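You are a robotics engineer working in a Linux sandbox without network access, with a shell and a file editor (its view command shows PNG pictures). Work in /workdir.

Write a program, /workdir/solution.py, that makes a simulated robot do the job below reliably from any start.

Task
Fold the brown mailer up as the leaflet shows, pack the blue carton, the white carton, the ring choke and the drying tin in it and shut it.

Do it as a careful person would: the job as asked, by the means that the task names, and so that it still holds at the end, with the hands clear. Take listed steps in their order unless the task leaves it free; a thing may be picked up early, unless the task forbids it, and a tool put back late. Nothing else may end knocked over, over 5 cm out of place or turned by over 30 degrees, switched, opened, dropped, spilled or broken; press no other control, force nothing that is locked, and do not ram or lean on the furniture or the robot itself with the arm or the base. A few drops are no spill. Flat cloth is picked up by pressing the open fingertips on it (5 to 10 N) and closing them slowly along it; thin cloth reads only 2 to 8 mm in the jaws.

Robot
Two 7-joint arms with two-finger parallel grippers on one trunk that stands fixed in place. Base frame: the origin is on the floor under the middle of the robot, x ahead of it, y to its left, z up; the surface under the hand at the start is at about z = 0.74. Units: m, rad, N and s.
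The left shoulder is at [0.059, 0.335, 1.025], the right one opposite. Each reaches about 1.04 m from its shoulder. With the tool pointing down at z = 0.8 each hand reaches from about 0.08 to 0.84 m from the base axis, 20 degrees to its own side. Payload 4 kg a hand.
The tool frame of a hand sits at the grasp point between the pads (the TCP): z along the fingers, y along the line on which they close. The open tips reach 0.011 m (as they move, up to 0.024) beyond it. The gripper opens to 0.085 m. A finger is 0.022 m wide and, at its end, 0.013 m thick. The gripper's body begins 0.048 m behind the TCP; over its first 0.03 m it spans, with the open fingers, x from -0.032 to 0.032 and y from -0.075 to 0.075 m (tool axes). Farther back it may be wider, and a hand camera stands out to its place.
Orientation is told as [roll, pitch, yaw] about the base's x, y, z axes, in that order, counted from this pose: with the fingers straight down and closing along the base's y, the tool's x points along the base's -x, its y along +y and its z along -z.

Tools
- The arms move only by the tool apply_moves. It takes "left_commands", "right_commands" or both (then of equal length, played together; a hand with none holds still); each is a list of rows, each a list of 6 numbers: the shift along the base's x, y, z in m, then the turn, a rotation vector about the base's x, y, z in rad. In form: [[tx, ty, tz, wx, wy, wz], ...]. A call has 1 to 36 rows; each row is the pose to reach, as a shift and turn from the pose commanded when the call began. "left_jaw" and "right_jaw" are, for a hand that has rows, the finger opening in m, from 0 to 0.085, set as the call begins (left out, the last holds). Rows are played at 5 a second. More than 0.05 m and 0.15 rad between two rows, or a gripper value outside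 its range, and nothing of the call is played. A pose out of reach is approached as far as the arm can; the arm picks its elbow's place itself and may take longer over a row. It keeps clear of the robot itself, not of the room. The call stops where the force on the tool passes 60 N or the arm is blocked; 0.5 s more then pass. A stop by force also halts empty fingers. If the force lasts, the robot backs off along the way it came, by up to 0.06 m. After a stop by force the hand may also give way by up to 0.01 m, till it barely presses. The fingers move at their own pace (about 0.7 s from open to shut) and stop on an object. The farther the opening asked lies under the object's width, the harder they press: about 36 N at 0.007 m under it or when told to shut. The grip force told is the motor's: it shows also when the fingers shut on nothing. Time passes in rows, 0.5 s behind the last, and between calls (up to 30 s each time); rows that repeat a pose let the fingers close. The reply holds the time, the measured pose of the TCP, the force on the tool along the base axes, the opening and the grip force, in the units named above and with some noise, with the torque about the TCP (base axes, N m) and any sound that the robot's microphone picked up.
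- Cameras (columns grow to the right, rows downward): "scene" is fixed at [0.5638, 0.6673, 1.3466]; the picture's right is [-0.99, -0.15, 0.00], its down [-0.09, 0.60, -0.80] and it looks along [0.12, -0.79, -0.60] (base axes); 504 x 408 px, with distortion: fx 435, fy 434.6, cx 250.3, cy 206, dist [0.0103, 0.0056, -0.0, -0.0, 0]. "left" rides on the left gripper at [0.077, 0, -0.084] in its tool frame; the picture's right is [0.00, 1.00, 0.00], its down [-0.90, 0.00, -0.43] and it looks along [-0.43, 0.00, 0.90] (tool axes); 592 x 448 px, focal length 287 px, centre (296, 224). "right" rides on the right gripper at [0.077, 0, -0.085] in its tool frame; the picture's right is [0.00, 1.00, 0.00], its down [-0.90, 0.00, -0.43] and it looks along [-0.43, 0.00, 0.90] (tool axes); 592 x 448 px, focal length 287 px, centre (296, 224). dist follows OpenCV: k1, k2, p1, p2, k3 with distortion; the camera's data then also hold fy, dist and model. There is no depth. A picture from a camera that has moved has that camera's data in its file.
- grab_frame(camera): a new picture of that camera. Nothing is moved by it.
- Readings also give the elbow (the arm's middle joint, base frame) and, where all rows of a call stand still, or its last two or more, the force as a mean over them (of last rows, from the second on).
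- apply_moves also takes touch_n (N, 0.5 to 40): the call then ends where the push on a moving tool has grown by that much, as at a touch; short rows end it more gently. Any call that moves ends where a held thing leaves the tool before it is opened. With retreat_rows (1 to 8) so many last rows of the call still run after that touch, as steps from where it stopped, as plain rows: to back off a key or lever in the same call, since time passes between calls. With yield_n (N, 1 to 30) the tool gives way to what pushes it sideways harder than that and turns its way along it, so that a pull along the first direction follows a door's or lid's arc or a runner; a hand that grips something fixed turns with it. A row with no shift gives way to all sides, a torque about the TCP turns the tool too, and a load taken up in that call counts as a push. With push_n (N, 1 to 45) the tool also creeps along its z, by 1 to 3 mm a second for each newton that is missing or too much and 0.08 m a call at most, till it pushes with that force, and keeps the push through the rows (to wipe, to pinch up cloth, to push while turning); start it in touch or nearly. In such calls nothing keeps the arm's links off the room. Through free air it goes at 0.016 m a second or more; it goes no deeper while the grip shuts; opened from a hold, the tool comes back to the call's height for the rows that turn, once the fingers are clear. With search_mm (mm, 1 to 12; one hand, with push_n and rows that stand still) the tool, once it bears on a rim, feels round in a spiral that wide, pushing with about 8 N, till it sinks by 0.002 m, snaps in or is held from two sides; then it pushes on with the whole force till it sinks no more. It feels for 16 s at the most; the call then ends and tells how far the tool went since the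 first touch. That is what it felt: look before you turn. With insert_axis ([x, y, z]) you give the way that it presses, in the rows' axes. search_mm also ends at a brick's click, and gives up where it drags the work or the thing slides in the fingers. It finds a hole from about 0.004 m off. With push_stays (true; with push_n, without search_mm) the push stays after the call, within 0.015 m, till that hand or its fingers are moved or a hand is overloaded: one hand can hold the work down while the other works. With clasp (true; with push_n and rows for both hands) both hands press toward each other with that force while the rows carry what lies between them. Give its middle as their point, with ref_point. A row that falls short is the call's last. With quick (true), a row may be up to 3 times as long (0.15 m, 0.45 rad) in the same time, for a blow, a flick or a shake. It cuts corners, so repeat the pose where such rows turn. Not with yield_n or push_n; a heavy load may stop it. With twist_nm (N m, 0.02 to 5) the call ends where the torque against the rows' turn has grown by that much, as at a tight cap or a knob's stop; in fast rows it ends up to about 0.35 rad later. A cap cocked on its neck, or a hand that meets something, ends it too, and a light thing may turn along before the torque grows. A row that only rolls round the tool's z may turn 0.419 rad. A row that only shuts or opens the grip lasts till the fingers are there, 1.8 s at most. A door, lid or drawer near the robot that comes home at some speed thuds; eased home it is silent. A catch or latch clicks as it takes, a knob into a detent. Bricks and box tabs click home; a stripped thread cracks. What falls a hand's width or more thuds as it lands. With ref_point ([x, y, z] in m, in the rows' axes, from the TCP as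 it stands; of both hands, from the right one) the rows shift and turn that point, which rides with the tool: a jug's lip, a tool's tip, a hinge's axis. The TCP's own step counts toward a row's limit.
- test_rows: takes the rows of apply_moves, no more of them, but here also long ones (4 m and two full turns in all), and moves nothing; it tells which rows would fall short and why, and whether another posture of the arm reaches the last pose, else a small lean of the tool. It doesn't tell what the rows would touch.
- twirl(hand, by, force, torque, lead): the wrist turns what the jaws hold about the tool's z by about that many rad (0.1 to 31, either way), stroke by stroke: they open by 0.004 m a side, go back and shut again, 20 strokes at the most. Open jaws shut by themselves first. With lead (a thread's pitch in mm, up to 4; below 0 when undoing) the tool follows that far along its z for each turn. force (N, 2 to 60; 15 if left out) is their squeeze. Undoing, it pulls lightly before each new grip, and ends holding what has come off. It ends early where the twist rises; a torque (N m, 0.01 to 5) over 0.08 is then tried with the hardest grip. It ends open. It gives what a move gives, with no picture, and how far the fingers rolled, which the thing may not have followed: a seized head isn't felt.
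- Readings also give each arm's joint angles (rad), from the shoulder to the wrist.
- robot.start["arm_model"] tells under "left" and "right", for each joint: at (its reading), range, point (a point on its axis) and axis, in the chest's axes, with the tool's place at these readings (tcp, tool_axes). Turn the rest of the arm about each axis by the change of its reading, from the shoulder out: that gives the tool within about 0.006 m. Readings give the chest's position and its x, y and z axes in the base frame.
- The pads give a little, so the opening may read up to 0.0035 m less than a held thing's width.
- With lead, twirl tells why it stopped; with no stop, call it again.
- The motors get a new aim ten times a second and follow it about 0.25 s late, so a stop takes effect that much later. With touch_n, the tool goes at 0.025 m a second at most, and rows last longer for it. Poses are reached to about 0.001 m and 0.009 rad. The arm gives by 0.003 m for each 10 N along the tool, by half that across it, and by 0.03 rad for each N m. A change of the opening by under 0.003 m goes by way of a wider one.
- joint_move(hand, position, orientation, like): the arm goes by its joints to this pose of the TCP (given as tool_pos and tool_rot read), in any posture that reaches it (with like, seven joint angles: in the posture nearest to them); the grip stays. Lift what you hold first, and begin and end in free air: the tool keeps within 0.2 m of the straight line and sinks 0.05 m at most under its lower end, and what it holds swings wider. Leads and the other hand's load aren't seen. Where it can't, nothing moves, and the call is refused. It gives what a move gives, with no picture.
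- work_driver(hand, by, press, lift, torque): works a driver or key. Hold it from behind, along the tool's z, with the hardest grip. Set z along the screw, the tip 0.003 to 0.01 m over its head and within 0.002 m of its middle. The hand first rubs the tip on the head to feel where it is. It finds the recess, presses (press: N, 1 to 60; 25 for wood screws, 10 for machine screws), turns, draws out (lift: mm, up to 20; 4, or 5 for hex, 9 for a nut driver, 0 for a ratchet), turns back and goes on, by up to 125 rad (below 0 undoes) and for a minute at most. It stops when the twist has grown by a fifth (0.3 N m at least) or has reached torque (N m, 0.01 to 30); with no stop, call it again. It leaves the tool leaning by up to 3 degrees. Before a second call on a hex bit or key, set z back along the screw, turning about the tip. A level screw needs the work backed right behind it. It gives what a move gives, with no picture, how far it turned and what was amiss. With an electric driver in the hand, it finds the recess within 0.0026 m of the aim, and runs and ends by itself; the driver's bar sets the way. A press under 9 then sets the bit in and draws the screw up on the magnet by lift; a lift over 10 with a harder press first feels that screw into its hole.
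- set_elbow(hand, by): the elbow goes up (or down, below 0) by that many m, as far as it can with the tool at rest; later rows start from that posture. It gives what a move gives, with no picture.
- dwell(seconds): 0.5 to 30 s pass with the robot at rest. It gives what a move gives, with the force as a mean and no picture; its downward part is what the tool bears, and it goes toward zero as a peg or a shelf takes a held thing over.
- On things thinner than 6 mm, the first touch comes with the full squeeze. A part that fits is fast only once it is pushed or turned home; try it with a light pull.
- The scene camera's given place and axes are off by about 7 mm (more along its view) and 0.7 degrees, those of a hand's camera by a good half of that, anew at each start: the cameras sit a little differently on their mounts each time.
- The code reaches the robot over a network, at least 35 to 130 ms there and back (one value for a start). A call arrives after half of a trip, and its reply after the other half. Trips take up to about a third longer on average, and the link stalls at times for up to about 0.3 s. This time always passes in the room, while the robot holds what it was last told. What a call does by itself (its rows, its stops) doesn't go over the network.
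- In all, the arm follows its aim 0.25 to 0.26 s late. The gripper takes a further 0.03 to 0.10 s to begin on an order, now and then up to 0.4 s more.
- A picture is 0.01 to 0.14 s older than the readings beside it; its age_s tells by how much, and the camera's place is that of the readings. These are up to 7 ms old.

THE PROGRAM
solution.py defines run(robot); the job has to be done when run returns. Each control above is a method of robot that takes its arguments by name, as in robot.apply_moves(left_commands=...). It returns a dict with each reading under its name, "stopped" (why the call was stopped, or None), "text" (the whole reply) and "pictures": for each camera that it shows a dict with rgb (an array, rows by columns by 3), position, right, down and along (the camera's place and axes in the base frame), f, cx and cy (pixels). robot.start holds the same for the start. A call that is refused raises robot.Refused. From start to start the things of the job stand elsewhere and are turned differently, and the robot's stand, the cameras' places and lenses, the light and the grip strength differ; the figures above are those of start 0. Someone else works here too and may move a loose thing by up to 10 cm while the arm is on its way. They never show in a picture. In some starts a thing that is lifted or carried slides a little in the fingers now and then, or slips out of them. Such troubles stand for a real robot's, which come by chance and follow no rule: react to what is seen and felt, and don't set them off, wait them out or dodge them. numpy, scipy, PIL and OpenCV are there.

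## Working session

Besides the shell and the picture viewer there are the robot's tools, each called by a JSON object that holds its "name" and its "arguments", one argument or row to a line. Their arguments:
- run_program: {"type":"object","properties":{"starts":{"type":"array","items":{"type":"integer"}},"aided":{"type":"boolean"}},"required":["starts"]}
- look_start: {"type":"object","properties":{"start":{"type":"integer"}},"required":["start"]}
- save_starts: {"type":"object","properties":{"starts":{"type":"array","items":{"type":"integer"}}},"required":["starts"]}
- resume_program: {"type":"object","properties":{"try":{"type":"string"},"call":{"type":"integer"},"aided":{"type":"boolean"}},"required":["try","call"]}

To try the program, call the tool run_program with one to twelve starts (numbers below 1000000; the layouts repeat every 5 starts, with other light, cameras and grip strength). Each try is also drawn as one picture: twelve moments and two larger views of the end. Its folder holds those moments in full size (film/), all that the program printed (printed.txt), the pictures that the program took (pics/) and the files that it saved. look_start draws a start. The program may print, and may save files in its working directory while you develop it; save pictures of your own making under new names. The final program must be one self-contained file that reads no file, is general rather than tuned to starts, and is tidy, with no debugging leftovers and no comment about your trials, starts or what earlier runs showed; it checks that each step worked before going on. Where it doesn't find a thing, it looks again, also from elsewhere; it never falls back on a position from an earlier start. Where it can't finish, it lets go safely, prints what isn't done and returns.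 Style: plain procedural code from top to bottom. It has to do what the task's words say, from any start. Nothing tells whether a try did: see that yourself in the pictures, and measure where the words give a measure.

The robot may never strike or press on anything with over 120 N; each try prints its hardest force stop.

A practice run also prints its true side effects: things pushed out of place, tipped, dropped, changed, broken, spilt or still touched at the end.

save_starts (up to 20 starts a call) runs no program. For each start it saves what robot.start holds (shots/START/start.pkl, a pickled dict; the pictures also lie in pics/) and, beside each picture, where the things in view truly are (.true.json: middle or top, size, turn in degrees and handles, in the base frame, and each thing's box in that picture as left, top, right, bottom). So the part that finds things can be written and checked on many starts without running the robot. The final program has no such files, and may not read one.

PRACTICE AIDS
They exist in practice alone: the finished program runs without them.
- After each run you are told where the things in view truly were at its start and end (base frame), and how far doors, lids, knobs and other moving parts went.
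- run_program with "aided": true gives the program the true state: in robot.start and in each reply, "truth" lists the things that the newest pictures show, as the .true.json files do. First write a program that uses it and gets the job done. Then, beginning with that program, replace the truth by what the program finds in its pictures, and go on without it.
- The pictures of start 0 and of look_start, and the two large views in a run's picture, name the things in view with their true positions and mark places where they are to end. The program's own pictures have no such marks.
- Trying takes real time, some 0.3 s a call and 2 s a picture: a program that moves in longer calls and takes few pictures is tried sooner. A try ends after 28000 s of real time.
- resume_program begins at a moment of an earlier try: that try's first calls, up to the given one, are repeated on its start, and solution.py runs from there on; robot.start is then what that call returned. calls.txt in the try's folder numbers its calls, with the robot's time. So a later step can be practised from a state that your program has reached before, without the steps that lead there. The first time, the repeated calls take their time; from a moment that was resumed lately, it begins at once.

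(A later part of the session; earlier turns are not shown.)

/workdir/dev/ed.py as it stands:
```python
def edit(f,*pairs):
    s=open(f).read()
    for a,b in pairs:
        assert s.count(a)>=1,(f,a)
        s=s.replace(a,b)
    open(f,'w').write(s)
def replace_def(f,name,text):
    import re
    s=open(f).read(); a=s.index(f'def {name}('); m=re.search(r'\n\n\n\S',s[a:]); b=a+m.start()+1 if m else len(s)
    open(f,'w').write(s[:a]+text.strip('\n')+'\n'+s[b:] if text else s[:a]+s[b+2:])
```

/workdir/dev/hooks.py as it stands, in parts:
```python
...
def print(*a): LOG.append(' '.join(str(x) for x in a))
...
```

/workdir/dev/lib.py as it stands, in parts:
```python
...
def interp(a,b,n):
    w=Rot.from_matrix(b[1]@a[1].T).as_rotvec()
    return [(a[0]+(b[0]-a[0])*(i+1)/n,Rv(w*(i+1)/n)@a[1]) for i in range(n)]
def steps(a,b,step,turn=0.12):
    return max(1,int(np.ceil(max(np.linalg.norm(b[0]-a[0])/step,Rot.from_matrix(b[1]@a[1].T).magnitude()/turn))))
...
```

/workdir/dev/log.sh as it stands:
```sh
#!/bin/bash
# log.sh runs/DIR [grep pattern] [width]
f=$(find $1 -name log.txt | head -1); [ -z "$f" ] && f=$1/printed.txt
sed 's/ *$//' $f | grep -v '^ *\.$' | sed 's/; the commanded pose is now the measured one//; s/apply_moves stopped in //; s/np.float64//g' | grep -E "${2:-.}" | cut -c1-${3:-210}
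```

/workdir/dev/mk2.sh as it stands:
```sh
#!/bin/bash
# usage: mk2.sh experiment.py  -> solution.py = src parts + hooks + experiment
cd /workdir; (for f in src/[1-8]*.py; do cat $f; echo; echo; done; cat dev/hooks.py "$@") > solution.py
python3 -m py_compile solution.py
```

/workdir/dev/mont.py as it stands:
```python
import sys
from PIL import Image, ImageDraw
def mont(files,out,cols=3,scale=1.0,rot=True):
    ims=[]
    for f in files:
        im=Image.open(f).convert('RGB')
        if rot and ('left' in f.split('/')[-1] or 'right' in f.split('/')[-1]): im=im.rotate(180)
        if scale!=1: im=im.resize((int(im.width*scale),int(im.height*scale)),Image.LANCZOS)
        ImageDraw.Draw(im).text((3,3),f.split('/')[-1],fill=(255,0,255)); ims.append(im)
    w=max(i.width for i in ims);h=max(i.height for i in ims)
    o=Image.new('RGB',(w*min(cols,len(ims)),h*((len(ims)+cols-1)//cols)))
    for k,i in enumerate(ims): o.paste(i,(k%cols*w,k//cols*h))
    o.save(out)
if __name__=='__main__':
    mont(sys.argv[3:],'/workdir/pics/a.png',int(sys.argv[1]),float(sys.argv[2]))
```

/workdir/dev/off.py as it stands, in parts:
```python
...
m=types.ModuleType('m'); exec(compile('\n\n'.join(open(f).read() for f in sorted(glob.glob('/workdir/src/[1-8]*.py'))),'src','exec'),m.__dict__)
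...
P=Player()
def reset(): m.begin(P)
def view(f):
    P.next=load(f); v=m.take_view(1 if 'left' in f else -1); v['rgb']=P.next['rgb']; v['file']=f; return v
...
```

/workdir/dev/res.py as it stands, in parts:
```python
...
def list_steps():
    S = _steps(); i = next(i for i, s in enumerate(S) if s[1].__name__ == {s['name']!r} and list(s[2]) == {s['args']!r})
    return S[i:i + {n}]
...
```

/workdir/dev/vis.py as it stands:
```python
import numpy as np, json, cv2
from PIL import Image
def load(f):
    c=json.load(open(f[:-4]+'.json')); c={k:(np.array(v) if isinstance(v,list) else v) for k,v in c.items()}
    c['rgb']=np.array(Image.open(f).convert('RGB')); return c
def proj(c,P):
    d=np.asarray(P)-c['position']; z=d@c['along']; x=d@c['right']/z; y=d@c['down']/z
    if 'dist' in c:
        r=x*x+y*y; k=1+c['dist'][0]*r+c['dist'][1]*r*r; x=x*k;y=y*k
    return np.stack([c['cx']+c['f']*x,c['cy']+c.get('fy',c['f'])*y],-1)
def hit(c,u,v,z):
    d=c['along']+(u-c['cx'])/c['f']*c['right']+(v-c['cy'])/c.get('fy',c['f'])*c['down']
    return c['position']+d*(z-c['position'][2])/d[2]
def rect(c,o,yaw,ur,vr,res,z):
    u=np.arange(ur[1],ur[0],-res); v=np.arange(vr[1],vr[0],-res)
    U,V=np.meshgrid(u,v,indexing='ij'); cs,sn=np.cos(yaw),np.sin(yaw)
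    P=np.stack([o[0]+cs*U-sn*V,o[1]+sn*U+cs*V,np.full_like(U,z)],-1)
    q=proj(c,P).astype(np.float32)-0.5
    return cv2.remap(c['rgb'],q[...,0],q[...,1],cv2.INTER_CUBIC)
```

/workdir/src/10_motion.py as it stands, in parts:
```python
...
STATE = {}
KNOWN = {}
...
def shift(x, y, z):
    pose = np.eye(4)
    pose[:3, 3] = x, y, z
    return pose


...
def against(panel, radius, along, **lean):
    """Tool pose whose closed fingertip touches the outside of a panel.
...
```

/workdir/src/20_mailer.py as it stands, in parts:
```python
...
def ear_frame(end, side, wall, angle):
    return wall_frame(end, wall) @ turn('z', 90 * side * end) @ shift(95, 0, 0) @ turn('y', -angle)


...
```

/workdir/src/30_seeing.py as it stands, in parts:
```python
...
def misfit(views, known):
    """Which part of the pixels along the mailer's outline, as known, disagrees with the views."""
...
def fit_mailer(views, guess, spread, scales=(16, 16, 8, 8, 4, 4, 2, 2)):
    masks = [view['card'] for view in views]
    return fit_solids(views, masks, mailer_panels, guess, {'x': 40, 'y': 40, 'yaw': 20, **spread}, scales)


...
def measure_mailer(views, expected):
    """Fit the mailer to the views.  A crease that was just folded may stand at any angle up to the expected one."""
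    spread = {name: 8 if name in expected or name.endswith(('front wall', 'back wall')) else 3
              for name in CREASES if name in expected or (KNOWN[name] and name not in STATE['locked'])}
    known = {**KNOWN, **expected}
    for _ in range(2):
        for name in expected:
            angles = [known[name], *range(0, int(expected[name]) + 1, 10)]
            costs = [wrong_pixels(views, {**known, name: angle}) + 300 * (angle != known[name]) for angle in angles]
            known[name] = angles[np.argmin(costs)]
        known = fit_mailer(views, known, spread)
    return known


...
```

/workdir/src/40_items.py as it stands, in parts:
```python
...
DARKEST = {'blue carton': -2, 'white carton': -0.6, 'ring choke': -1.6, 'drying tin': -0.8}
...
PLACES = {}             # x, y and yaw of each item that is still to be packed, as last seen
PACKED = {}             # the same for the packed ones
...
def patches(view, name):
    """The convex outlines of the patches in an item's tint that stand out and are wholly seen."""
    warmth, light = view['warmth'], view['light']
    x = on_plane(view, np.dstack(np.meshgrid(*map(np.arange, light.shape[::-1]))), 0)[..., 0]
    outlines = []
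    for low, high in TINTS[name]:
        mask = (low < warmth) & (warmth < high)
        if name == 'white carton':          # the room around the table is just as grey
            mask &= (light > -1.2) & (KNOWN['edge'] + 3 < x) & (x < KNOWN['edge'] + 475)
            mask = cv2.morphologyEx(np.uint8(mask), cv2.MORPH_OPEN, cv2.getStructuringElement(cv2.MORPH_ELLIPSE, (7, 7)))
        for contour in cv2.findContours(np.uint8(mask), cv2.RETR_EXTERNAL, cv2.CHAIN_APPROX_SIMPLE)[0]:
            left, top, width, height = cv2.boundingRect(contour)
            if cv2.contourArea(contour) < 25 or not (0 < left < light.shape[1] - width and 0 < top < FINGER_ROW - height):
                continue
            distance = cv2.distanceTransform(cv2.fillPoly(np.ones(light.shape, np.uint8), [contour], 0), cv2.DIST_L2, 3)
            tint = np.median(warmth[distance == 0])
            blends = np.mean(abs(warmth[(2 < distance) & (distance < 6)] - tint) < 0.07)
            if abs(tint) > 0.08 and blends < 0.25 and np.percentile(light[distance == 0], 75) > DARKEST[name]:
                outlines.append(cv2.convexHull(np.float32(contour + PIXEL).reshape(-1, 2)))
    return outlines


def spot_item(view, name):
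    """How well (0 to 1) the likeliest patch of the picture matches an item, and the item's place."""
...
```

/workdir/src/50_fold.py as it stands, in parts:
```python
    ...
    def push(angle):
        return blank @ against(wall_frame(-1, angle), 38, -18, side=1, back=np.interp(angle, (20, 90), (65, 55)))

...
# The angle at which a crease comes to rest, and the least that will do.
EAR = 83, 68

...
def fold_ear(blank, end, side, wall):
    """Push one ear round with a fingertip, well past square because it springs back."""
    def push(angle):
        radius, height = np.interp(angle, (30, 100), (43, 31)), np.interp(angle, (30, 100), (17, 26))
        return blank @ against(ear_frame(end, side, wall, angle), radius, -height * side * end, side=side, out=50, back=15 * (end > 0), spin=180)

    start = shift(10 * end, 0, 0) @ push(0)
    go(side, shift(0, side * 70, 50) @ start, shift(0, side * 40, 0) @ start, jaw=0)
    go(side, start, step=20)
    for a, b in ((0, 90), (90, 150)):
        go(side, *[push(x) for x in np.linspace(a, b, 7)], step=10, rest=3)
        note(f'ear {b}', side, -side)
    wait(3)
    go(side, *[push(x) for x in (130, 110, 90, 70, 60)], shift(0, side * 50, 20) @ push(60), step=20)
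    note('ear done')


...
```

```bash
cd /workdir; dev/log.sh runs/043_start21 . 250 | sed 's/ e-*0\.[0-9]*//g; s/[LR][BF]E=[0-9.]* //g; s/[LR][OI]W=[0-9.]* //g; s/[LR]WT=[0-9.]* //g' | awk '/STEP.*fold_wing \[1\]/{p=1} p' | grep -v 'left the tool' | head -50; for k in 21 22 23 24; do dev/log.sh runs/043_start$k 'see .*white' 100 | awk '{if ($0 ~ /\[ *-?[0-9]{2,3}\./ || $0 ~ / -?[0-9]{3}\./) print}'; done
```

```text
STEP [369] fold_wing [1] 0
[374] 820s pinched | r [61, 41, 164] F[0.7, 1.6, 3.3] w2.8 | BW=85.8 L=3.6 RLW=84.5 M[546, 1, 741] y-1 t0
[376] 826s wing 90 | l [27, 92, 130] F[0.7, 1.1, -0.2] w0.0 | r [61, 40, 165] F[-0.8, -0.4, 2.7] w3.3 | BW=85.8 L=2.8 LLW=87.9 RLW=84.5 M[545, -1, 741] y-1 t0
[377] 829s wing 152 | l [33, 62, 129] F[-2.1, 1.1, 0.1] w0.0 | r [61, 38, 164] F[0.3, -1.7, 3.4] w3.3 | BW=85.8 L=2.6 LLW=149.2 RLW=84.5 TF=1.6 M[545, -2, 741] y-1 t0
LOOK [385] 844s q=0.06 (545,-2,-1.5) [ 0.2  0.4 -0.5] FW=87 BW=88 LLW=86(86)
STEP [385] shut_lid () 0
[389] 857s holding | l [-9, 102, 57] F[-4.0, 1.8, 16.5] w0.0 | BW=85.8 FW=87.5 LLW=85.7 M[545, -2, 741] y-1 t0
[393] 870s tuck | r [51, 0, 171] F[-0.5, -0.3, -0.7] w2.9 | l [-8, 102, 57] F[-1.7, 1.2, 16.2] w0.0 | FW=87.4 L=4.6 LLW=85.7 RLW=84.5 TF=104.1 M[546, -3, 742] y-1 t0
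[396] 875s tuck free | BW=85.8 FW=87.4 LLW=85.7 TF=53.0 M[547, -3, 741] y-1 t0
[399] 882s pushed | r [-51, -9, 132] F[1.7, 0.3, 2.0] w75.0 | l [-7, 102, 56] F[-1.5, 0.3, 15.1] w0.0 | FW=87.4 L=45.4 LLW=88.3 RLW=87.6 TF=52.7 M[544, -3, 741] y-3 t0
[400] 884s cradled | r [-42, -9, 128] F[0.6, -0.9, 0.1] w48.2 | l [-7, 102, 56] F[-1.9, 1.2, 14.2] w0.0 | FW=87.4 L=45.7 LLW=88.3 RLW=87.6 TF=55.8 M[543, -4, 741] y-3 t0
[401] 885s tuck 80 | r [-35, -10, 116] F[-0.7, 0.1, 2.2] w48.2 | l [-7, 102, 56] F[-1.4, 0.3, 14.8] w0.0 | FW=87.4 L=46.5 LLW=88.3 RLW=87.7 TF=84.8 M[543, -4, 741] y-3 t0
[402] 888s tuck 117 | r [-17, -10, 100] F[-2.9, 0.5, 2.8] w49.1 | l [-7, 102, 56] F[-0.7, 1.4, 14.5] w0.0 | FW=87.4 L=47.3 LLW=88.2 RLW=87.7 TF=117.8 M[543, -4, 741] y-3 t0
[403] 890s lid 60 | r [-17, -9, 88] F[2.5, -0.7, 2.2] w47.8 | l [-7, 102, 56] F[-1.3, 1.6, 15.4] w0.0 | FW=87.4 L=51.9 LLW=88.2 RLW=87.9 TF=124.2 M[543, -4, 741] y-3 t0
[404] 892s lid 68 | r [-22, -9, 76] F[1.7, 1.6, 3.6] w48.5 | l [-7, 102, 56] F[-1.8, 0.3, 14.5] w0.0 | FW=87.4 L=62.2 LLW=88.4 RLW=88.2 TF=123.3 M[543, -4, 741] y-3 t0
[406] 895s let go | r [-36, -9, 77] F[1.6, -2.4, 2.6] w48.5 | l [-7, 102, 56] F[-0.8, 1.7, 20.4] w0.0 | FW=87.1 L=74.1 LLW=88.5 RLW=88.5 TF=99.6 M[543, -3, 741] y-1 t0
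[407] 897s shut | r [-38, -9, 59] F[-0.6, -0.5, 7.9] w48.5 | l [-7, 102, 56] F[-1.5, 1.1, 19.0] w0.0 | FW=87.1 L=89.9 LLW=88.9 TF=89.5 M[543, -3, 741] y-1 t0
[409] 904s off | FW=87.1 L=90.1 LLW=88.9 TF=89.4 M[543, -3, 741] y-1 t0
LOOK [413] 910s q=0.07 (542,-3,-1.7) [-1.2  0.4 -0.7] FW=88 BW=92 L=80 TF=81
Trying to shut the lid: the lid stands at 80 degrees.
STEP [413] shut_lid () 1
LOOK [416] 915s q=0.06 (542,-3,-1.5) [-1.2  0.2 -0.5] FW=88 BW=92 L=90 TF=89
[421] 930s holding | l [-9, 100, 57] F[-3.9, 2.0, 17.6] w0.0 | BW=91.3 FW=87.1 L=90.1 LLW=89.0 TF=89.4 M[543, -3, 741] y-1 t0
[424] 938s pushed | r [-53, -10, 132] F[-0.3, -0.2, -0.7] w75.2 | l [-9, 100, 57] F[-3.9, 1.8, 18.5] w0.0 | FW=87.1 L=90.0 LLW=89.0 TF=89.5 M[543, -3, 741] y-2 t0
[425] 939s cradled | r [-42, -11, 130] F[1.0, 0.0, 0.3] w48.0 | l [-9, 100, 57] F[-3.0, 2.9, 19.1] w0.0 | FW=87.1 L=90.0 LLW=89.0 TF=89.5 M[543, -3, 741] y-2 t0
[426] 941s tuck 80 | r [-36, -10, 118] F[0.4, -0.1, -0.6] w48.0 | l [-9, 100, 57] F[-3.9, 1.9, 17.5] w0.0 | FW=87.1 L=89.9 LLW=89.0 TF=89.5 M[543, -4, 741] y-2 t0
[427] 943s tuck 117 | r [-15, -10, 102] F[1.0, -0.2, 0.1] w48.0 | l [-8, 100, 58] F[-3.2, 1.7, 18.2] w0.0 | FW=87.0 L=89.9 LLW=89.0 TF=89.5 M[543, -4, 741] y-2 t0
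[428] 945s lid 60 | r [-21, -10, 88] F[0.7, -1.0, 0.5] w48.0 | l [-8, 100, 58] F[-3.2, 2.2, 17.8] w0.0 | FW=87.0 L=89.9 LLW=89.0 TF=89.6 M[543, -4, 741] y-2 t0
[429] 947s lid 68 | r [-24, -10, 76] F[-0.6, -0.1, 0.5] w48.0 | l [-8, 100, 58] F[-2.7, 1.7, 17.3] w0.0 | FW=87.0 L=89.9 LLW=89.0 TF=89.6 M[543, -4, 741] y-2 t0
[430] 949s let go | r [-38, -10, 77] F[0.1, 0.1, -0.1] w48.0 | l [-8, 100, 58] F[-3.2, 0.6, 17.3] w0.0 | FW=87.0 L=89.9 LLW=89.0 TF=89.6 M[543, -4, 741] y-2 t0
[431] 951s shut | r [-39, -11, 57] F[-0.7, -0.3, 2.8] w48.5 | l [-8, 100, 58] F[-3.2, -0.2, 17.8] w0.0 | FW=87.0 L=91.0 LLW=89.1 TF=88.5 M[543, -4, 741] y-2 t0
[433] 958s off | FW=87.0 L=91.0 LLW=89.1 TF=88.5 M[543, -4, 741] y-2 t0
LOOK [437] 964s q=0.06 (542,-4,-1.6) [-0.6  0.5  0.4] FW=88 BW=91 L=90 TF=89
The mailer is folded, packed and shut.
  see [84] white carton 0.88 [664, -113, 71] [  14.9 -402.5  -51.4]
  see [90] white carton 0.89 [664, -115, 71] [  14.5 -404.4  -51.4]
  see [109] white carton 0.81 [665, -95, 165] [-169.6 -343.1   42.7]
  see [89] white carton 0.56 [659, -103, 65] [  -6.3 -396.5  -29.7]
  see [129] white carton 0.70 [646, -101, 141] [ -19.3 -394.9   46.3]
```

```bash
cd /workdir; ls runs/043_start22/pics | grep -E '^08|^09'; cat dev/it0.py; python3 dev/mont.py 2 1 runs/043_start22/pics/084_right.png runs/043_start23/pics/109_right.png
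```

```text
082_left.json
082_left.png
083_right.json
083_right.png
from off import *
def run_views(d):
    R=json.load(open(f'{d}/record.json')); F=sorted(f for f in glob.glob(f'{d}/pics/*.png') if 'left' in f or 'right' in f)
    F=[f for f in F if not os.path.basename(f).startswith('000_')]
    return list(zip(R,F))
if __name__=='__main__':
    rows=[]
    for d in sorted(glob.glob('runs/038_*'))+['runs/035_start0']:
        reset(); RV=run_views(d); row=[]
        for name in m.ITEMS:
            for r,f in RV[:2]:
                if name in r['truth']:
                    t=r['truth'][name]; v=view(f)
                    if t['centre'][1]*v['side']<0: continue
                    c=m.project(v,np.array([t['centre']])*1000)[0]
                    row.append(cv2.resize(cv2.getRectSubPix(v['rgb'],(70,60),tuple(map(float,c))),None,fx=3,fy=3,interpolation=cv2.INTER_CUBIC)[::-1,::-1])
        rows.append(np.hstack(row[:4]))
    im=np.vstack(rows); im=np.hstack([im[:540],im[540:]])
    cv2.imwrite('pics/a.png',im[...,::-1])Traceback (most recent call last):
  File "/workdir/dev/mont.py", line 15, in <module>
    mont(sys.argv[3:],'/workdir/pics/a.png',int(sys.argv[1]),float(sys.argv[2]))
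    ~~~~^^^^^^^^^^^^^^^^^^^^^^^^^^^^^^^^^^^^^^^^^^^^^^^^^^^^^^^^^^^^^^^^^^^^^^^^
  File "/workdir/dev/mont.py", line 6, in mont
    im=Image.open(f).convert('RGB')
       ~~~~~~~~~~^^^
    fp = builtins.open(filename, "rb")
FileNotFoundError: [Errno 2] No such file or directory: 'runs/043_start22/pics/084_right.png'
```

View /workdir/pics/a.png

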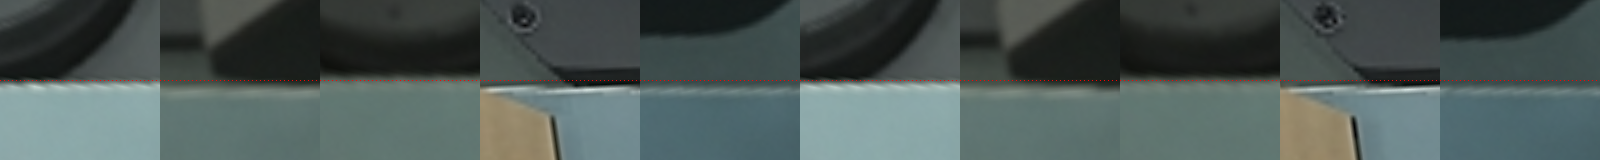

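```bash
cd /workdir; ls runs/043_start23/pics | grep -E '^10.*png'; cat dev/off.py; python3 dev/mont.py 2 1 runs/043_start22/pics/082_left.png runs/043_start22/pics/083_right.png
```

```text
108_left.png
109_right.png
"""helpers for offline vision tests"""
import sys, json, time, numpy as np, cv2, pickle, glob, os
sys.path.insert(0,'/workdir'); sys.path.insert(0,'/workdir/dev')
import types
m=types.ModuleType('m'); exec(compile('\n\n'.join(open(f).read() for f in sorted(glob.glob('/workdir/src/[1-8]*.py'))),'src','exec'),m.__dict__)
from vis import load
class Player:
    def __init__(s): s.start=pickle.load(open('/workdir/shots/0/start.pkl','rb')); s.next=None
    def grab_frame(s,camera): return {'pictures':{camera:s.next}}
P=Player()
def reset(): m.begin(P)
def view(f):
    P.next=load(f); v=m.take_view(1 if 'left' in f else -1); v['rgb']=P.next['rgb']; v['file']=f; return v
def overlay(views,solids,known=None,masks=None,out='/workdir/pics/a.png',cols=3,scale=1):
    ims=[]
    for i,v in enumerate(views):
        im=v['rgb'].copy(); S=m.silhouette(v,solids[i] if isinstance(solids,tuple) else solids,known[i] if isinstance(known,tuple) else known or m.KNOWN)
        if masks is not None: im[np.isnan(masks[i])]=im[np.isnan(masks[i])]//2+np.uint8([0,0,90])
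        cs,_=cv2.findContours(S,cv2.RETR_LIST,cv2.CHAIN_APPROX_NONE); cv2.drawContours(im,cs,-1,(255,0,0),1); ims.append(im[::-1,::-1])
    while len(ims)%cols: ims.append(ims[0]*0)
    im=np.vstack([np.hstack(ims[i:i+cols]) for i in range(0,len(ims),cols)])
    cv2.imwrite(out,cv2.resize(im,None,fx=scale,fy=scale,interpolation=cv2.INTER_AREA)[...,::-1])
```

View /workdir/pics/a.png

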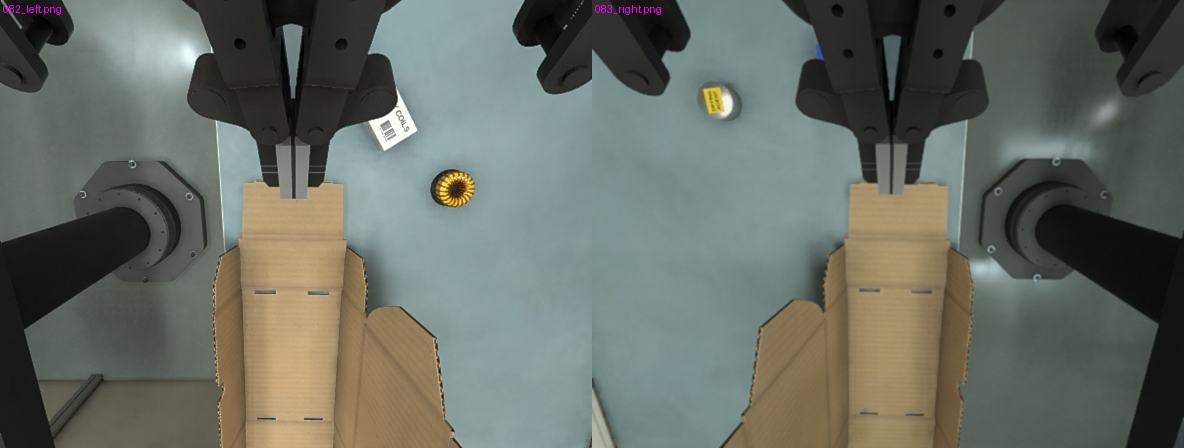

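```bash
cd /workdir; cat > dev/rv.py <<'E'
"""recorded views of runs with their KNOWN state"""
from off import *
cv2.setNumThreads(1)
class Refused(Exception): pass
P.Refused=Refused
def views_of(d):
    R=json.load(open(f'{d}/record.json')); F=sorted(f for f in glob.glob(f'{d}/pics/*.png') if ('left' in f or 'right' in f) and not os.path.basename(f).startswith('000_'))
    byc={int(os.path.basename(f).split('_')[0]):f for f in F}
    return [(r,byc[r['call']]) for r in R if r['call'] in byc]
def setup(r):
    m.KNOWN.update({(eval(k) if k[0]=='(' else k):x for k,x in r['known'].items()}); m.KNOWN.setdefault('edge',480)
    m.PLACES.clear(); m.PLACES.update({k:tuple(v) for k,v in r['places'].items()}); m.PACKED.clear(); m.PACKED.update({k:tuple(v) for k,v in r.get('packed',{}).items()})
    if 'mat' in r: m.STATE['mat']={int(k):np.array(v) for k,v in r['mat'].items()}
E
cat > /tmp/w1.py <<'E'
import sys; sys.path.insert(0,'/workdir/dev')
from rv import *
name='white carton'
for d in sys.argv[1:]:
    reset(); T=[];F=[]
    for r,f in views_of(d):
        setup(r); v=view(f); orig=m.patches
        for o in orig(v,name):
            m.patches=lambda *a:[o]; q,p=m.spot_item(v,name); m.patches=orig
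            if q<0.55: continue
            dist=cv2.distanceTransform(cv2.fillPoly(np.ones(v['light'].shape,np.uint8),[np.int32(o)],0),cv2.DIST_L2,3)
            c=np.percentile(v['light'][dist==0],75)-np.median(v['light'][(2<dist)&(dist<6)])
            t=r['truth'].get(name); ok=t and np.hypot(p[0]-1000*t['centre'][0],p[1]-1000*t['centre'][1])<15
            (T if ok else F).append((round(float(c),2),round(float(q),2),r['call']))
    print(d,'true',sorted(T)[:4],len(T),'false',sorted(F)[::-1][:5])
E
(OMP_NUM_THREADS=1 python3 -W ignore /tmp/w1.py runs/043_start21 runs/043_start22 runs/040_start20 > /tmp/o1 & OMP_NUM_THREADS=1 python3 -W ignore /tmp/w1.py runs/043_start23 runs/043_start24 runs/038_start0 runs/038_start1 runs/038_start2 runs/038_start3 runs/038_start4 > /tmp/o2; wait); cat /tmp/o1 /tmp/o2
```

```text
runs/043_start21 true [(0.34, 0.6, 5), (0.48, 0.86, 5), (0.5, 0.93, 5), (0.51, 0.96, 5)] 23 false []
runs/043_start22 true [(0.5, 0.85, 5), (0.52, 0.92, 5), (0.53, 0.96, 5), (0.55, 0.94, 5)] 10 false [(-0.22, 0.89, 115)]
runs/040_start20 true [(0.5, 0.76, 204), (0.5, 0.77, 4), (0.53, 0.87, 4), (0.53, 0.87, 204)] 12 false []
runs/043_start23 true [(0.39, 0.68, 141), (0.41, 0.7, 5), (0.45, 0.8, 5), (0.45, 0.84, 141)] 12 false []
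runs/043_start24 true [(0.55, 0.82, 4), (0.56, 0.88, 4), (0.56, 0.91, 4), (0.57, 0.96, 4)] 12 false []
runs/038_start0 true [(0.43, 0.79, 4), (0.46, 0.89, 4), (0.47, 0.92, 4), (0.5, 0.93, 4)] 17 false []
runs/038_start1 true [(0.46, 0.79, 4), (0.48, 0.88, 4), (0.48, 0.96, 5), (0.49, 0.94, 4)] 23 false [(-0.3, 0.88, 143)]
runs/038_start2 true [(0.49, 0.77, 4), (0.52, 0.86, 4), (0.53, 0.91, 4), (0.55, 0.96, 4)] 12 false []
runs/038_start3 true [(0.47, 0.8, 5), (0.5, 0.88, 5), (0.52, 0.94, 5), (0.53, 0.96, 5)] 10 false []
runs/038_start4 true [(0.52, 0.79, 5), (0.55, 0.88, 5), (0.57, 0.93, 5), (0.57, 0.95, 5)] 6 false []
```

```bash
cd /workdir; python3 - <<'E'
import sys; sys.path.insert(0,'dev')
from ed import *
edit('dev/rv.py',("""    byc={int(os.path.basename(f).split('_')[0]):f for f in F}
    return [(r,byc[r['call']]) for r in R if r['call'] in byc]""","""    if len(R)!=len(F): print('COUNT',d,len(R),len(F))
    return list(zip(R,F))"""))
E
(OMP_NUM_THREADS=1 python3 -W ignore /tmp/w1.py runs/043_start21 runs/043_start22 runs/040_start20 > /tmp/o1 & OMP_NUM_THREADS=1 python3 -W ignore /tmp/w1.py runs/043_start23 runs/043_start24  > /tmp/o2; wait); cat /tmp/o1 /tmp/o2;  dev/log.sh runs/043_start21 'see|picked|down|pushed \| l|Try|STEP.*pack|thud|!.*(force|blocked)' 170 | sed 's/ e-*0\.[0-9]*//g; s/ [A-Z][A-Z]*=[0-9.]*//g' | head -70
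```

```text
runs/043_start21 true [(0.34, 0.6, 4), (0.46, 0.72, 44), (0.48, 0.86, 4), (0.5, 0.66, 285)] 136 false []
runs/043_start22 true [(0.5, 0.85, 4), (0.51, 0.84, 92), (0.52, 0.92, 4), (0.53, 0.9, 92)] 84 false [(1.22, 0.71, 291), (1.22, 0.71, 291), (1.22, 0.71, 291), (1.22, 0.71, 291), (1.22, 0.71, 291)]
runs/040_start20 true [(0.5, 0.76, 169), (0.5, 0.77, 4), (0.5, 0.77, 177), (0.5, 0.77, 203)] 42 false [(-0.4, 0.73, 86)]
runs/043_start23 true [(0.39, 0.66, 235), (0.39, 0.68, 114), (0.39, 0.68, 212), (0.39, 0.7, 189)] 40 false [(-0.24, 0.81, 109)]
runs/043_start24 true [(0.53, 0.74, 232), (0.55, 0.82, 4), (0.56, 0.88, 4), (0.56, 0.91, 4)] 89 false [(-0.23, 0.7, 129), (-0.33, 0.56, 89)]
  see [14] blue carton 0.96 [582, -361, 72] [0.6 0.5 2. ]
  see [14] white carton 0.95 [771, 188, 106] [ 1.  -0.3  1.8]
  see [14] white carton 0.97 [770, 191, 105] [0.4 3.3 0.9]
  see [14] ring choke 0.87 [558, 285, 38] [-1.2 -0.  -0. ]
  see [14] drying tin 0.84 [795, -294, 99] [ 2.1  1.2 -0. ]
  see [17] white carton 0.98 [769, 187, 104] [-1.  -1.4  0.1]
[20] 40s picked white carton | l [768, 187, 748] F[-0.3, 0.7, -1.0] w56.1 |  M[608, -44, 741] y9 t0
   !22 row 11 (left hand): the force on the tool changed by as much as was asked; the commanded pose now lies on the row's lin
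[22] 46s down | l [741, 239, 748] F[-0.8, 0.0, 0.8] w56.1 |  M[608, -44, 741] y9 t0
  see [26] ring choke 0.90 [558, 285, 27] [-1.  -0.2 -0. ]
[29] 56s picked ring choke | l [558, 285, 749] F[-0.1, 0.0, -0.5] w36.4 |  M[608, -44, 741] y9 t0
Trying to fold up the back wall: the ring choke slipped out of the fingers.
  see [45] blue carton 0.95 [581, -362, 71] [0.2 0.2 0.7]
  see [45] white carton 0.95 [744, 239, 105] [-0.1 -1.   0.7]
  see [45] ring choke 0.86 [564, 289, -1] [-1.2 -0.7  0. ]
  see [45] drying tin 0.86 [794, -294, 103] [ 1.2  1.1 -0. ]
  see [48] ring choke 0.89 [565, 290, 28] [-0.5 -0.4 -0. ]
[51] 95s picked ring choke | l [14, 336, 7] F[-0.1, -0.3, 0.4] w37.6 |  M[608, -44, 741] y9 t0
   !53 row 10 (left hand): the force on the tool changed by as much as was asked; the commanded pose now lies on the row's lin
[53] 100s down | l [18, 385, 7] F[0.0, 0.3, -0.1] w37.6 |  M[608, -44, 741] y9 t0
  see [166] ring choke 0.58 [507, -86, 2] [ -54.5 -425.5    0. ]
[174] 400s seen 88.9 89.3 549.2 -3.9 -0.5 | l [0, 85, 66] F[0.0, 0.7, 9.1] w49.5 | M[551, -1, 742] y-1 t0
STEP [247] pack_item ['blue carton'] 0
  see [249] blue carton 0.96 [581, -361, 71] [0.1 0.6 0.9]
[252] 556s picked blue carton | r [33, -362, 9] F[-0.2, 0.3, -0.3] w36.4 | M[551, -1, 741] y0 t0
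   !254 row 21 (right hand): the force on the tool changed by as much as was asked; the commanded pose now lies on the row's li
[254] 567s down | r [4, -26, 12] F[0.2, 0.4, -1.0] w36.0 | M[552, 0, 741] y0 t0
  see [263] blue carton 0.97 [554, -55, 0] [ 1.  -0.5 -0.4]
STEP [266] pack_item ['white carton'] 0
  see [268] white carton 0.98 [742, 240, 105] [-1.6 -0.3  0.9]
[271] 599s picked white carton | l [188, 243, 8] F[-0.2, -0.6, 1.2] w36.0 | M[552, -1, 741] 
Trying to pack the white carton: the white carton slipped out of the fingers.
STEP [274] pack_item ['white carton'] 1
  see [286] white carton 0.95 [623, 261, 89] [-1.2 -0.2 -0. ]
  see [286] ring choke 0.85 [560, 339, -1] [-0.5 -0.4  0. ]
  see [286] drying tin 0.84 [795, -294, 104] [ 1.8  1.3 -0. ]
  see [289] white carton 0.98 [623, 261, 89] [-1.3 -0.4  0.4]
[292] 649s picked white carton | l [69, 262, 8] F[-0.7, 0.0, 0.2] w35.9 | M[552, -1, 741] y0
   !295 row 21 (left hand): the force on the tool changed by as much as was asked; the commanded pose now lies on the row's lin
[295] 666s down | l [5, 25, 11] F[0.6, 0.9, 0.6] w35.9 | M[553, -1, 741] y0 t0
[300] 674s pushed | l [7, 25, 9] F[1.0, 0.8, -0.8] w0.0 | M[553, -1, 741] y0 t0
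  see [304] white carton 0.86 [565, 57, -3] [6.2 1.9 0.8]
STEP [307] pack_item ['ring choke'] 0
  see [309] ring choke 0.91 [559, 338, 44] [-1.6 -1.1 -0. ]
[312] 694s picked ring choke | l [3, 339, 6] F[-0.3, -0.1, -0.2] w30.5 | M[553, -1,
Trying to pack the ring choke: the fingers missed the ring choke.
STEP [312] pack_item ['ring choke'] 1
  see [322] ring choke 0.84 [634, 288, 29] [-1.8 -0.1 -0. ]
  see [322] drying tin 0.85 [795, -294, 107] [ 1.7  1.  -0. ]
  see [325] ring choke 0.92 [634, 287, 44] [-2.3 -1.3 -0. ]
[328] 724s picked ring choke | l [77, 287, 7] F[-0.3, 0.1, 0.7] w37.1 | M[553, -1, 741] y0 t
   !330 row 21 (left hand): the force on the tool changed by as much as was asked; the commanded pose now lies on the row's lin
[330] 734s down | l [-18, -1, 11] F[-1.6, 0.5, 0.5] w37.1 | M[553, -1, 741] 
  see [335] ring choke 0.98 [536, -3, 24] [-1.9 -0.8 -0. ]
STEP [338] pack_item ['drying tin'] 0
  see [340] drying tin 0.92 [794, -294, 111] [ 0.7  0.6 -0. ]
[343] 755s picked drying tin | r [243, -291, 8] F[-0.4, -0.1, 0.1] w33.1 | M[553, -1, 741] y0 t0
   !345 row 21 (right hand): the force on the tool changed by as much as was asked; the commanded pose now lies on the row's li
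[345] 766s down | r [28, 0, 11] F[-0.2, -0.5, 0.3] w33.1 | M[553, -1, 741] y0 t0
  see [350] drying tin 0.91 [583, 0, 122] [ 0.7  0.7 -0. ]
Trying to shut the lid: the lid stands at 80 degrees.
```

```bash
cd /workdir; python3 - <<'E'
import sys; sys.path.insert(0,'dev')
from ed import *
edit('src/40_items.py',("""            tint = np.median(warmth[distance == 0])
            blends = np.mean(abs(warmth[(2 < distance) & (distance < 6)] - tint) < 0.07)
            if abs(tint) > 0.08 and blends < 0.25 and np.percentile(light[distance == 0], 75) > DARKEST[name]:
""","""            inside, around = distance == 0, (2 < distance) & (distance < 6)
            tint, brightness = np.median(warmth[inside]), np.percentile(light[inside], 75)
            blends = np.mean(abs(warmth[around] - tint) < 0.07)
            shadow = name == 'white carton' and brightness < np.median(light[around]) + 0.1
            if abs(tint) > 0.08 and blends < 0.25 and brightness > DARKEST[name] and not shadow:
"""))
edit('src/30_seeing.py',("""    known = {**KNOWN, **expected}
    for _ in range(2):""","""    known = fit_mailer(views, {**KNOWN, **expected}, {}, (16, 8, 4))
    for _ in range(2):"""))
edit('src/50_fold.py',("""        return blank @ against(ear_frame(end, side, wall, angle), radius,""","""        leaning = wall if end < 0 else np.interp(angle, (90, 130), (wall, min(wall, 64)))      # the push tilts the free wall
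        return blank @ against(ear_frame(end, side, leaning, angle), radius,"""),("((0, 90), (90, 150))","((0, 90), (90, 162))"),("(130, 110, 90, 70, 60)], shift(0, side * 50, 20)","(145, 125, 105, 90, 75, 65)], shift(0, side * 50, 20)"),("shift(0, side * 50, 20) @ push(60)","shift(0, side * 50, 20) @ push(65)"),("EAR = 83, 68","EAR = 90, 78"))
E
cat > dev/lk2.py <<'E'
"""replay the look that ends each step"""
from rv import *
NAMES = {'front wall': 'FW', 'back wall': 'BW', 'lid': 'L', 'tuck': 'TF'}
for _h in ('left', 'right'):
    for _p, _s in (('front ear', 'FE'), ('back ear', 'BE'), ('outer wall', 'OW'), ('wall top', 'WT'), ('inner wall', 'IW'), ('wing', 'LW')): NAMES[f'{_h} {_p}'] = _h[0].upper() + _s
only=os.environ.get('ONLY','').split()
for d in sys.argv[1:]:
    reset(); RV=views_of(d); S=json.load(open(d+'/steps.json')); print('==',d)
    for s,end in zip(S,[s['call'] for s in S[1:]]+[RV[-1][0]['call']]):
        ix=[i for i,(r,f) in enumerate(RV) if r['call']==end]
        if not ix or (only and s['name'] not in only): continue
        (r,f),(r2,f2)=RV[ix[0]-1],RV[ix[0]]
        ex=next({n:u for n,(u,_) in x[3].items()} for x in m.list_steps() if x[1].__name__==s['name'] and list(x[2])==s['args'])
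        if not ex: continue
        setup(r); m.STATE['locked']=eval(s['state'])[4]; W=[view(f),view(f2)]; k=m.measure_mailer(W,ex); T={**r['truth'],**r2['truth']}; t=T.get('brown mailer')
        e=np.round([k['x']-t['centre'][0]*1000,k['y']-t['centre'][1]*1000,k['yaw']-t['yaw']-90],1) if t else ''
        print(end,f"q={m.misfit(W,k):.2f}",e,' '.join(f"{z}={k[n]:.0f}"+(f"({T[z]['now']:.0f})" if z in T else '') for n,z in NAMES.items() if n in ex or n.endswith(('front wall','back wall'))))
E
(OMP_NUM_THREADS=1 python3 -W ignore dev/lk2.py runs/043_start21 runs/043_start22 > /tmp/o1 & OMP_NUM_THREADS=1 python3 -W ignore dev/lk2.py runs/043_start23 runs/043_start24  > /tmp/o2; wait); cat /tmp/o1 /tmp/o2
```

```text
== runs/043_start21
87 q=0.06 [-1.   0.2  0.4] FW=0 BW=78 L=2
104 q=0.06 [-0.5  0.8  0.3] FW=72 BW=75
125 q=0.06 [0.2 0.1 0.4] FW=72 BW=70 LFE=92 LBE=90(78)
149 q=0.06 [-0.6  0.4  0.4] FW=71 BW=65 RFE=90(82) RBE=90(82)
166 q=0.06 [-0.1  0.2  0. ] FW=73 BW=69 ROW=42(44) RWT=2(2) RIW=5(1)
200 q=0.06 [-0.8  0.1  0.1] FW=88 BW=90 RFE=90 RBE=90(90) ROW=93(90) RWT=92(93) RIW=88(86)
216 q=0.05 [-0.9  1.   0.3] FW=88 BW=88 LOW=44(44) LWT=1(1) LIW=4(1)
247 q=0.06 [ 0.2  0.4 -0.5] FW=87 BW=88 LFE=90 LBE=90(90) LOW=97(90) LWT=92(93) LIW=88(86)
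369 q=0.06 [-0.2  0.3 -0.5] FW=87 BW=88 RLW=86(84)
385 q=0.06 [ 0.2  0.4 -0.5] FW=87 BW=88 LLW=86(86)
413 q=0.06 [-1.3  0.2 -0.6] FW=88 BW=91 L=90 TF=89
437 q=0.06 [-0.6  0.4  0.4] FW=88 BW=91 L=90 TF=89
== runs/043_start22
46 q=0.06 [-0.1 -1.3 -0.1] FW=0 BW=79 L=2
63 q=0.06 [-0.  -1.2 -0.2] FW=72 BW=75
84 q=0.06 [ 0.1 -0.9 -0.2] FW=72 BW=65 LFE=90(83) LBE=85(78)
84 q=0.11 [ 0.1 -1.1 -0.2] FW=72 BW=67 RFE=1(0) RBE=-2(-1)
115 q=0.06 [ 0.4 -1.5 -0.4] FW=72 BW=63 RFE=93(84) RBE=90(80)
134 q=0.06 [ 0.6 -1.4  0.2] FW=73 BW=67 ROW=44(44) RWT=0(3) RIW=5(1)
171 q=0.06 [ 0.7 -0.3  0.6] FW=89 BW=91 RFE=90 RBE=90(90) ROW=106(90) RWT=92(93) RIW=88
187 q=0.06 [ 1.1 -0.3 -0.1] FW=87 BW=88 LOW=42(44) LWT=8(5) LIW=3(1)
220 q=0.07 [ 1.2 -1.5  0.1] FW=88 BW=88 LFE=90 LBE=90(90) LOW=90(90) LWT=92(95) LIW=88(85)
307 q=0.06 [ 1.1 -1.7 -0.4] FW=88 BW=88 RLW=86(86)
323 q=0.06 [ 0.2 -0.6  0. ] FW=88 BW=87 LLW=86(87)
350 q=0.07 [-0.  -1.  -0.4] FW=88 BW=92 L=90 TF=89
== runs/043_start23
48 q=0.06 [-0.4  0.5 -0.3] FW=0 BW=79 L=2
65 q=0.06 [ 1.   0.6 -0.1] FW=71 BW=76
86 q=0.06 [0.3 0.7 0.2] FW=71 BW=65 LFE=91(84) LBE=90(77)
109 q=0.06 [ 0.9  0.9 -0. ] FW=70 BW=63 RFE=90(84) RBE=89(83)
109 q=0.10 [ 0.9  1.  -0. ] FW=70 BW=64 ROW=-1 RWT=2(-0) RIW=-1(0)
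133 q=0.05 [0.8 0.5 0.5] FW=72 BW=67 ROW=42(44) RWT=8(6) RIW=3(1)
168 q=0.05 [-0.6  0.9  0.6] FW=91 BW=91 RFE=90(90) RBE=90(90) ROW=94(90) RWT=92(95) RIW=88(85)
184 q=0.05 [ 0.1  1.  -0.2] FW=87 BW=87 LOW=6(7) LWT=12(25) LIW=15(-1)
207 q=0.05 [ 0.1  0.8 -0.4] FW=87 BW=88 LOW=8(7) LWT=9(25) LIW=16(-1)
230 q=0.05 [ 0.   0.6 -0.2] FW=88 BW=88 LOW=9(8) LWT=3(26) LIW=23(-1)
253 q=0.05 [-0.2  0.5  0.2] FW=87 BW=88 LOW=7(8) LWT=8(26) LIW=21(-1)
276 q=0.05 [0.4 0.8 0.5] FW=87 BW=88 LOW=6(8) LWT=13(27) LIW=16(-1)
== runs/043_start24
51 q=0.06 [-0.5  0.2  0.4] FW=0 BW=78 L=2
68 q=0.06 [-0.4 -0.2  0.3] FW=70 BW=75
89 q=0.06 [ 0.1  0.3 -0.3] FW=70 BW=70 LFE=90(84) LBE=91(81)
113 q=0.06 [-0.2  0.2 -0. ] FW=69 BW=69 RFE=90 RBE=90(82)
129 q=0.06 [-0.3  0.2 -0. ] FW=71 BW=71 ROW=43(44) RWT=3(5) RIW=6(1)
164 q=0.06 [-0.2  0.5  0.2] FW=89 BW=91 RFE=90 RBE=90(90) ROW=96(90) RWT=92(94) RIW=88
180 q=0.05 [-0.2  0.7 -0. ] FW=88 BW=90 LOW=44(45) LWT=9(5) LIW=-1(1)
211 q=0.06 [-0.3  0.7 -0.4] FW=87 BW=90 LFE=90 LBE=90(90) LOW=99(90) LWT=92(93) LIW=88(86)
296 q=0.07 [-0.8 -0.7  0.2] FW=87 BW=90 RLW=86(85)
312 q=0.06 [-0.1  0.7 -0.3] FW=87 BW=89 LLW=86(86)
340 q=0.06 [-1.2  0.4  0.5] FW=87 BW=92 L=90 TF=89
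```

```bash
cd /workdir; sed -i 's/EAR = 90, 78/EAR = 88, 70/' src/50_fold.py; dev/mk2.sh dev/x10.py; python3 -W ignore dev/dry.py 2 | grep -E 'fold_ear|calls|Try' | cut -c1-150
```

```text
STEP [44] fold_ears [1] 0
STEP [63] fold_ears [-1] 0
calls 277 time 608
```

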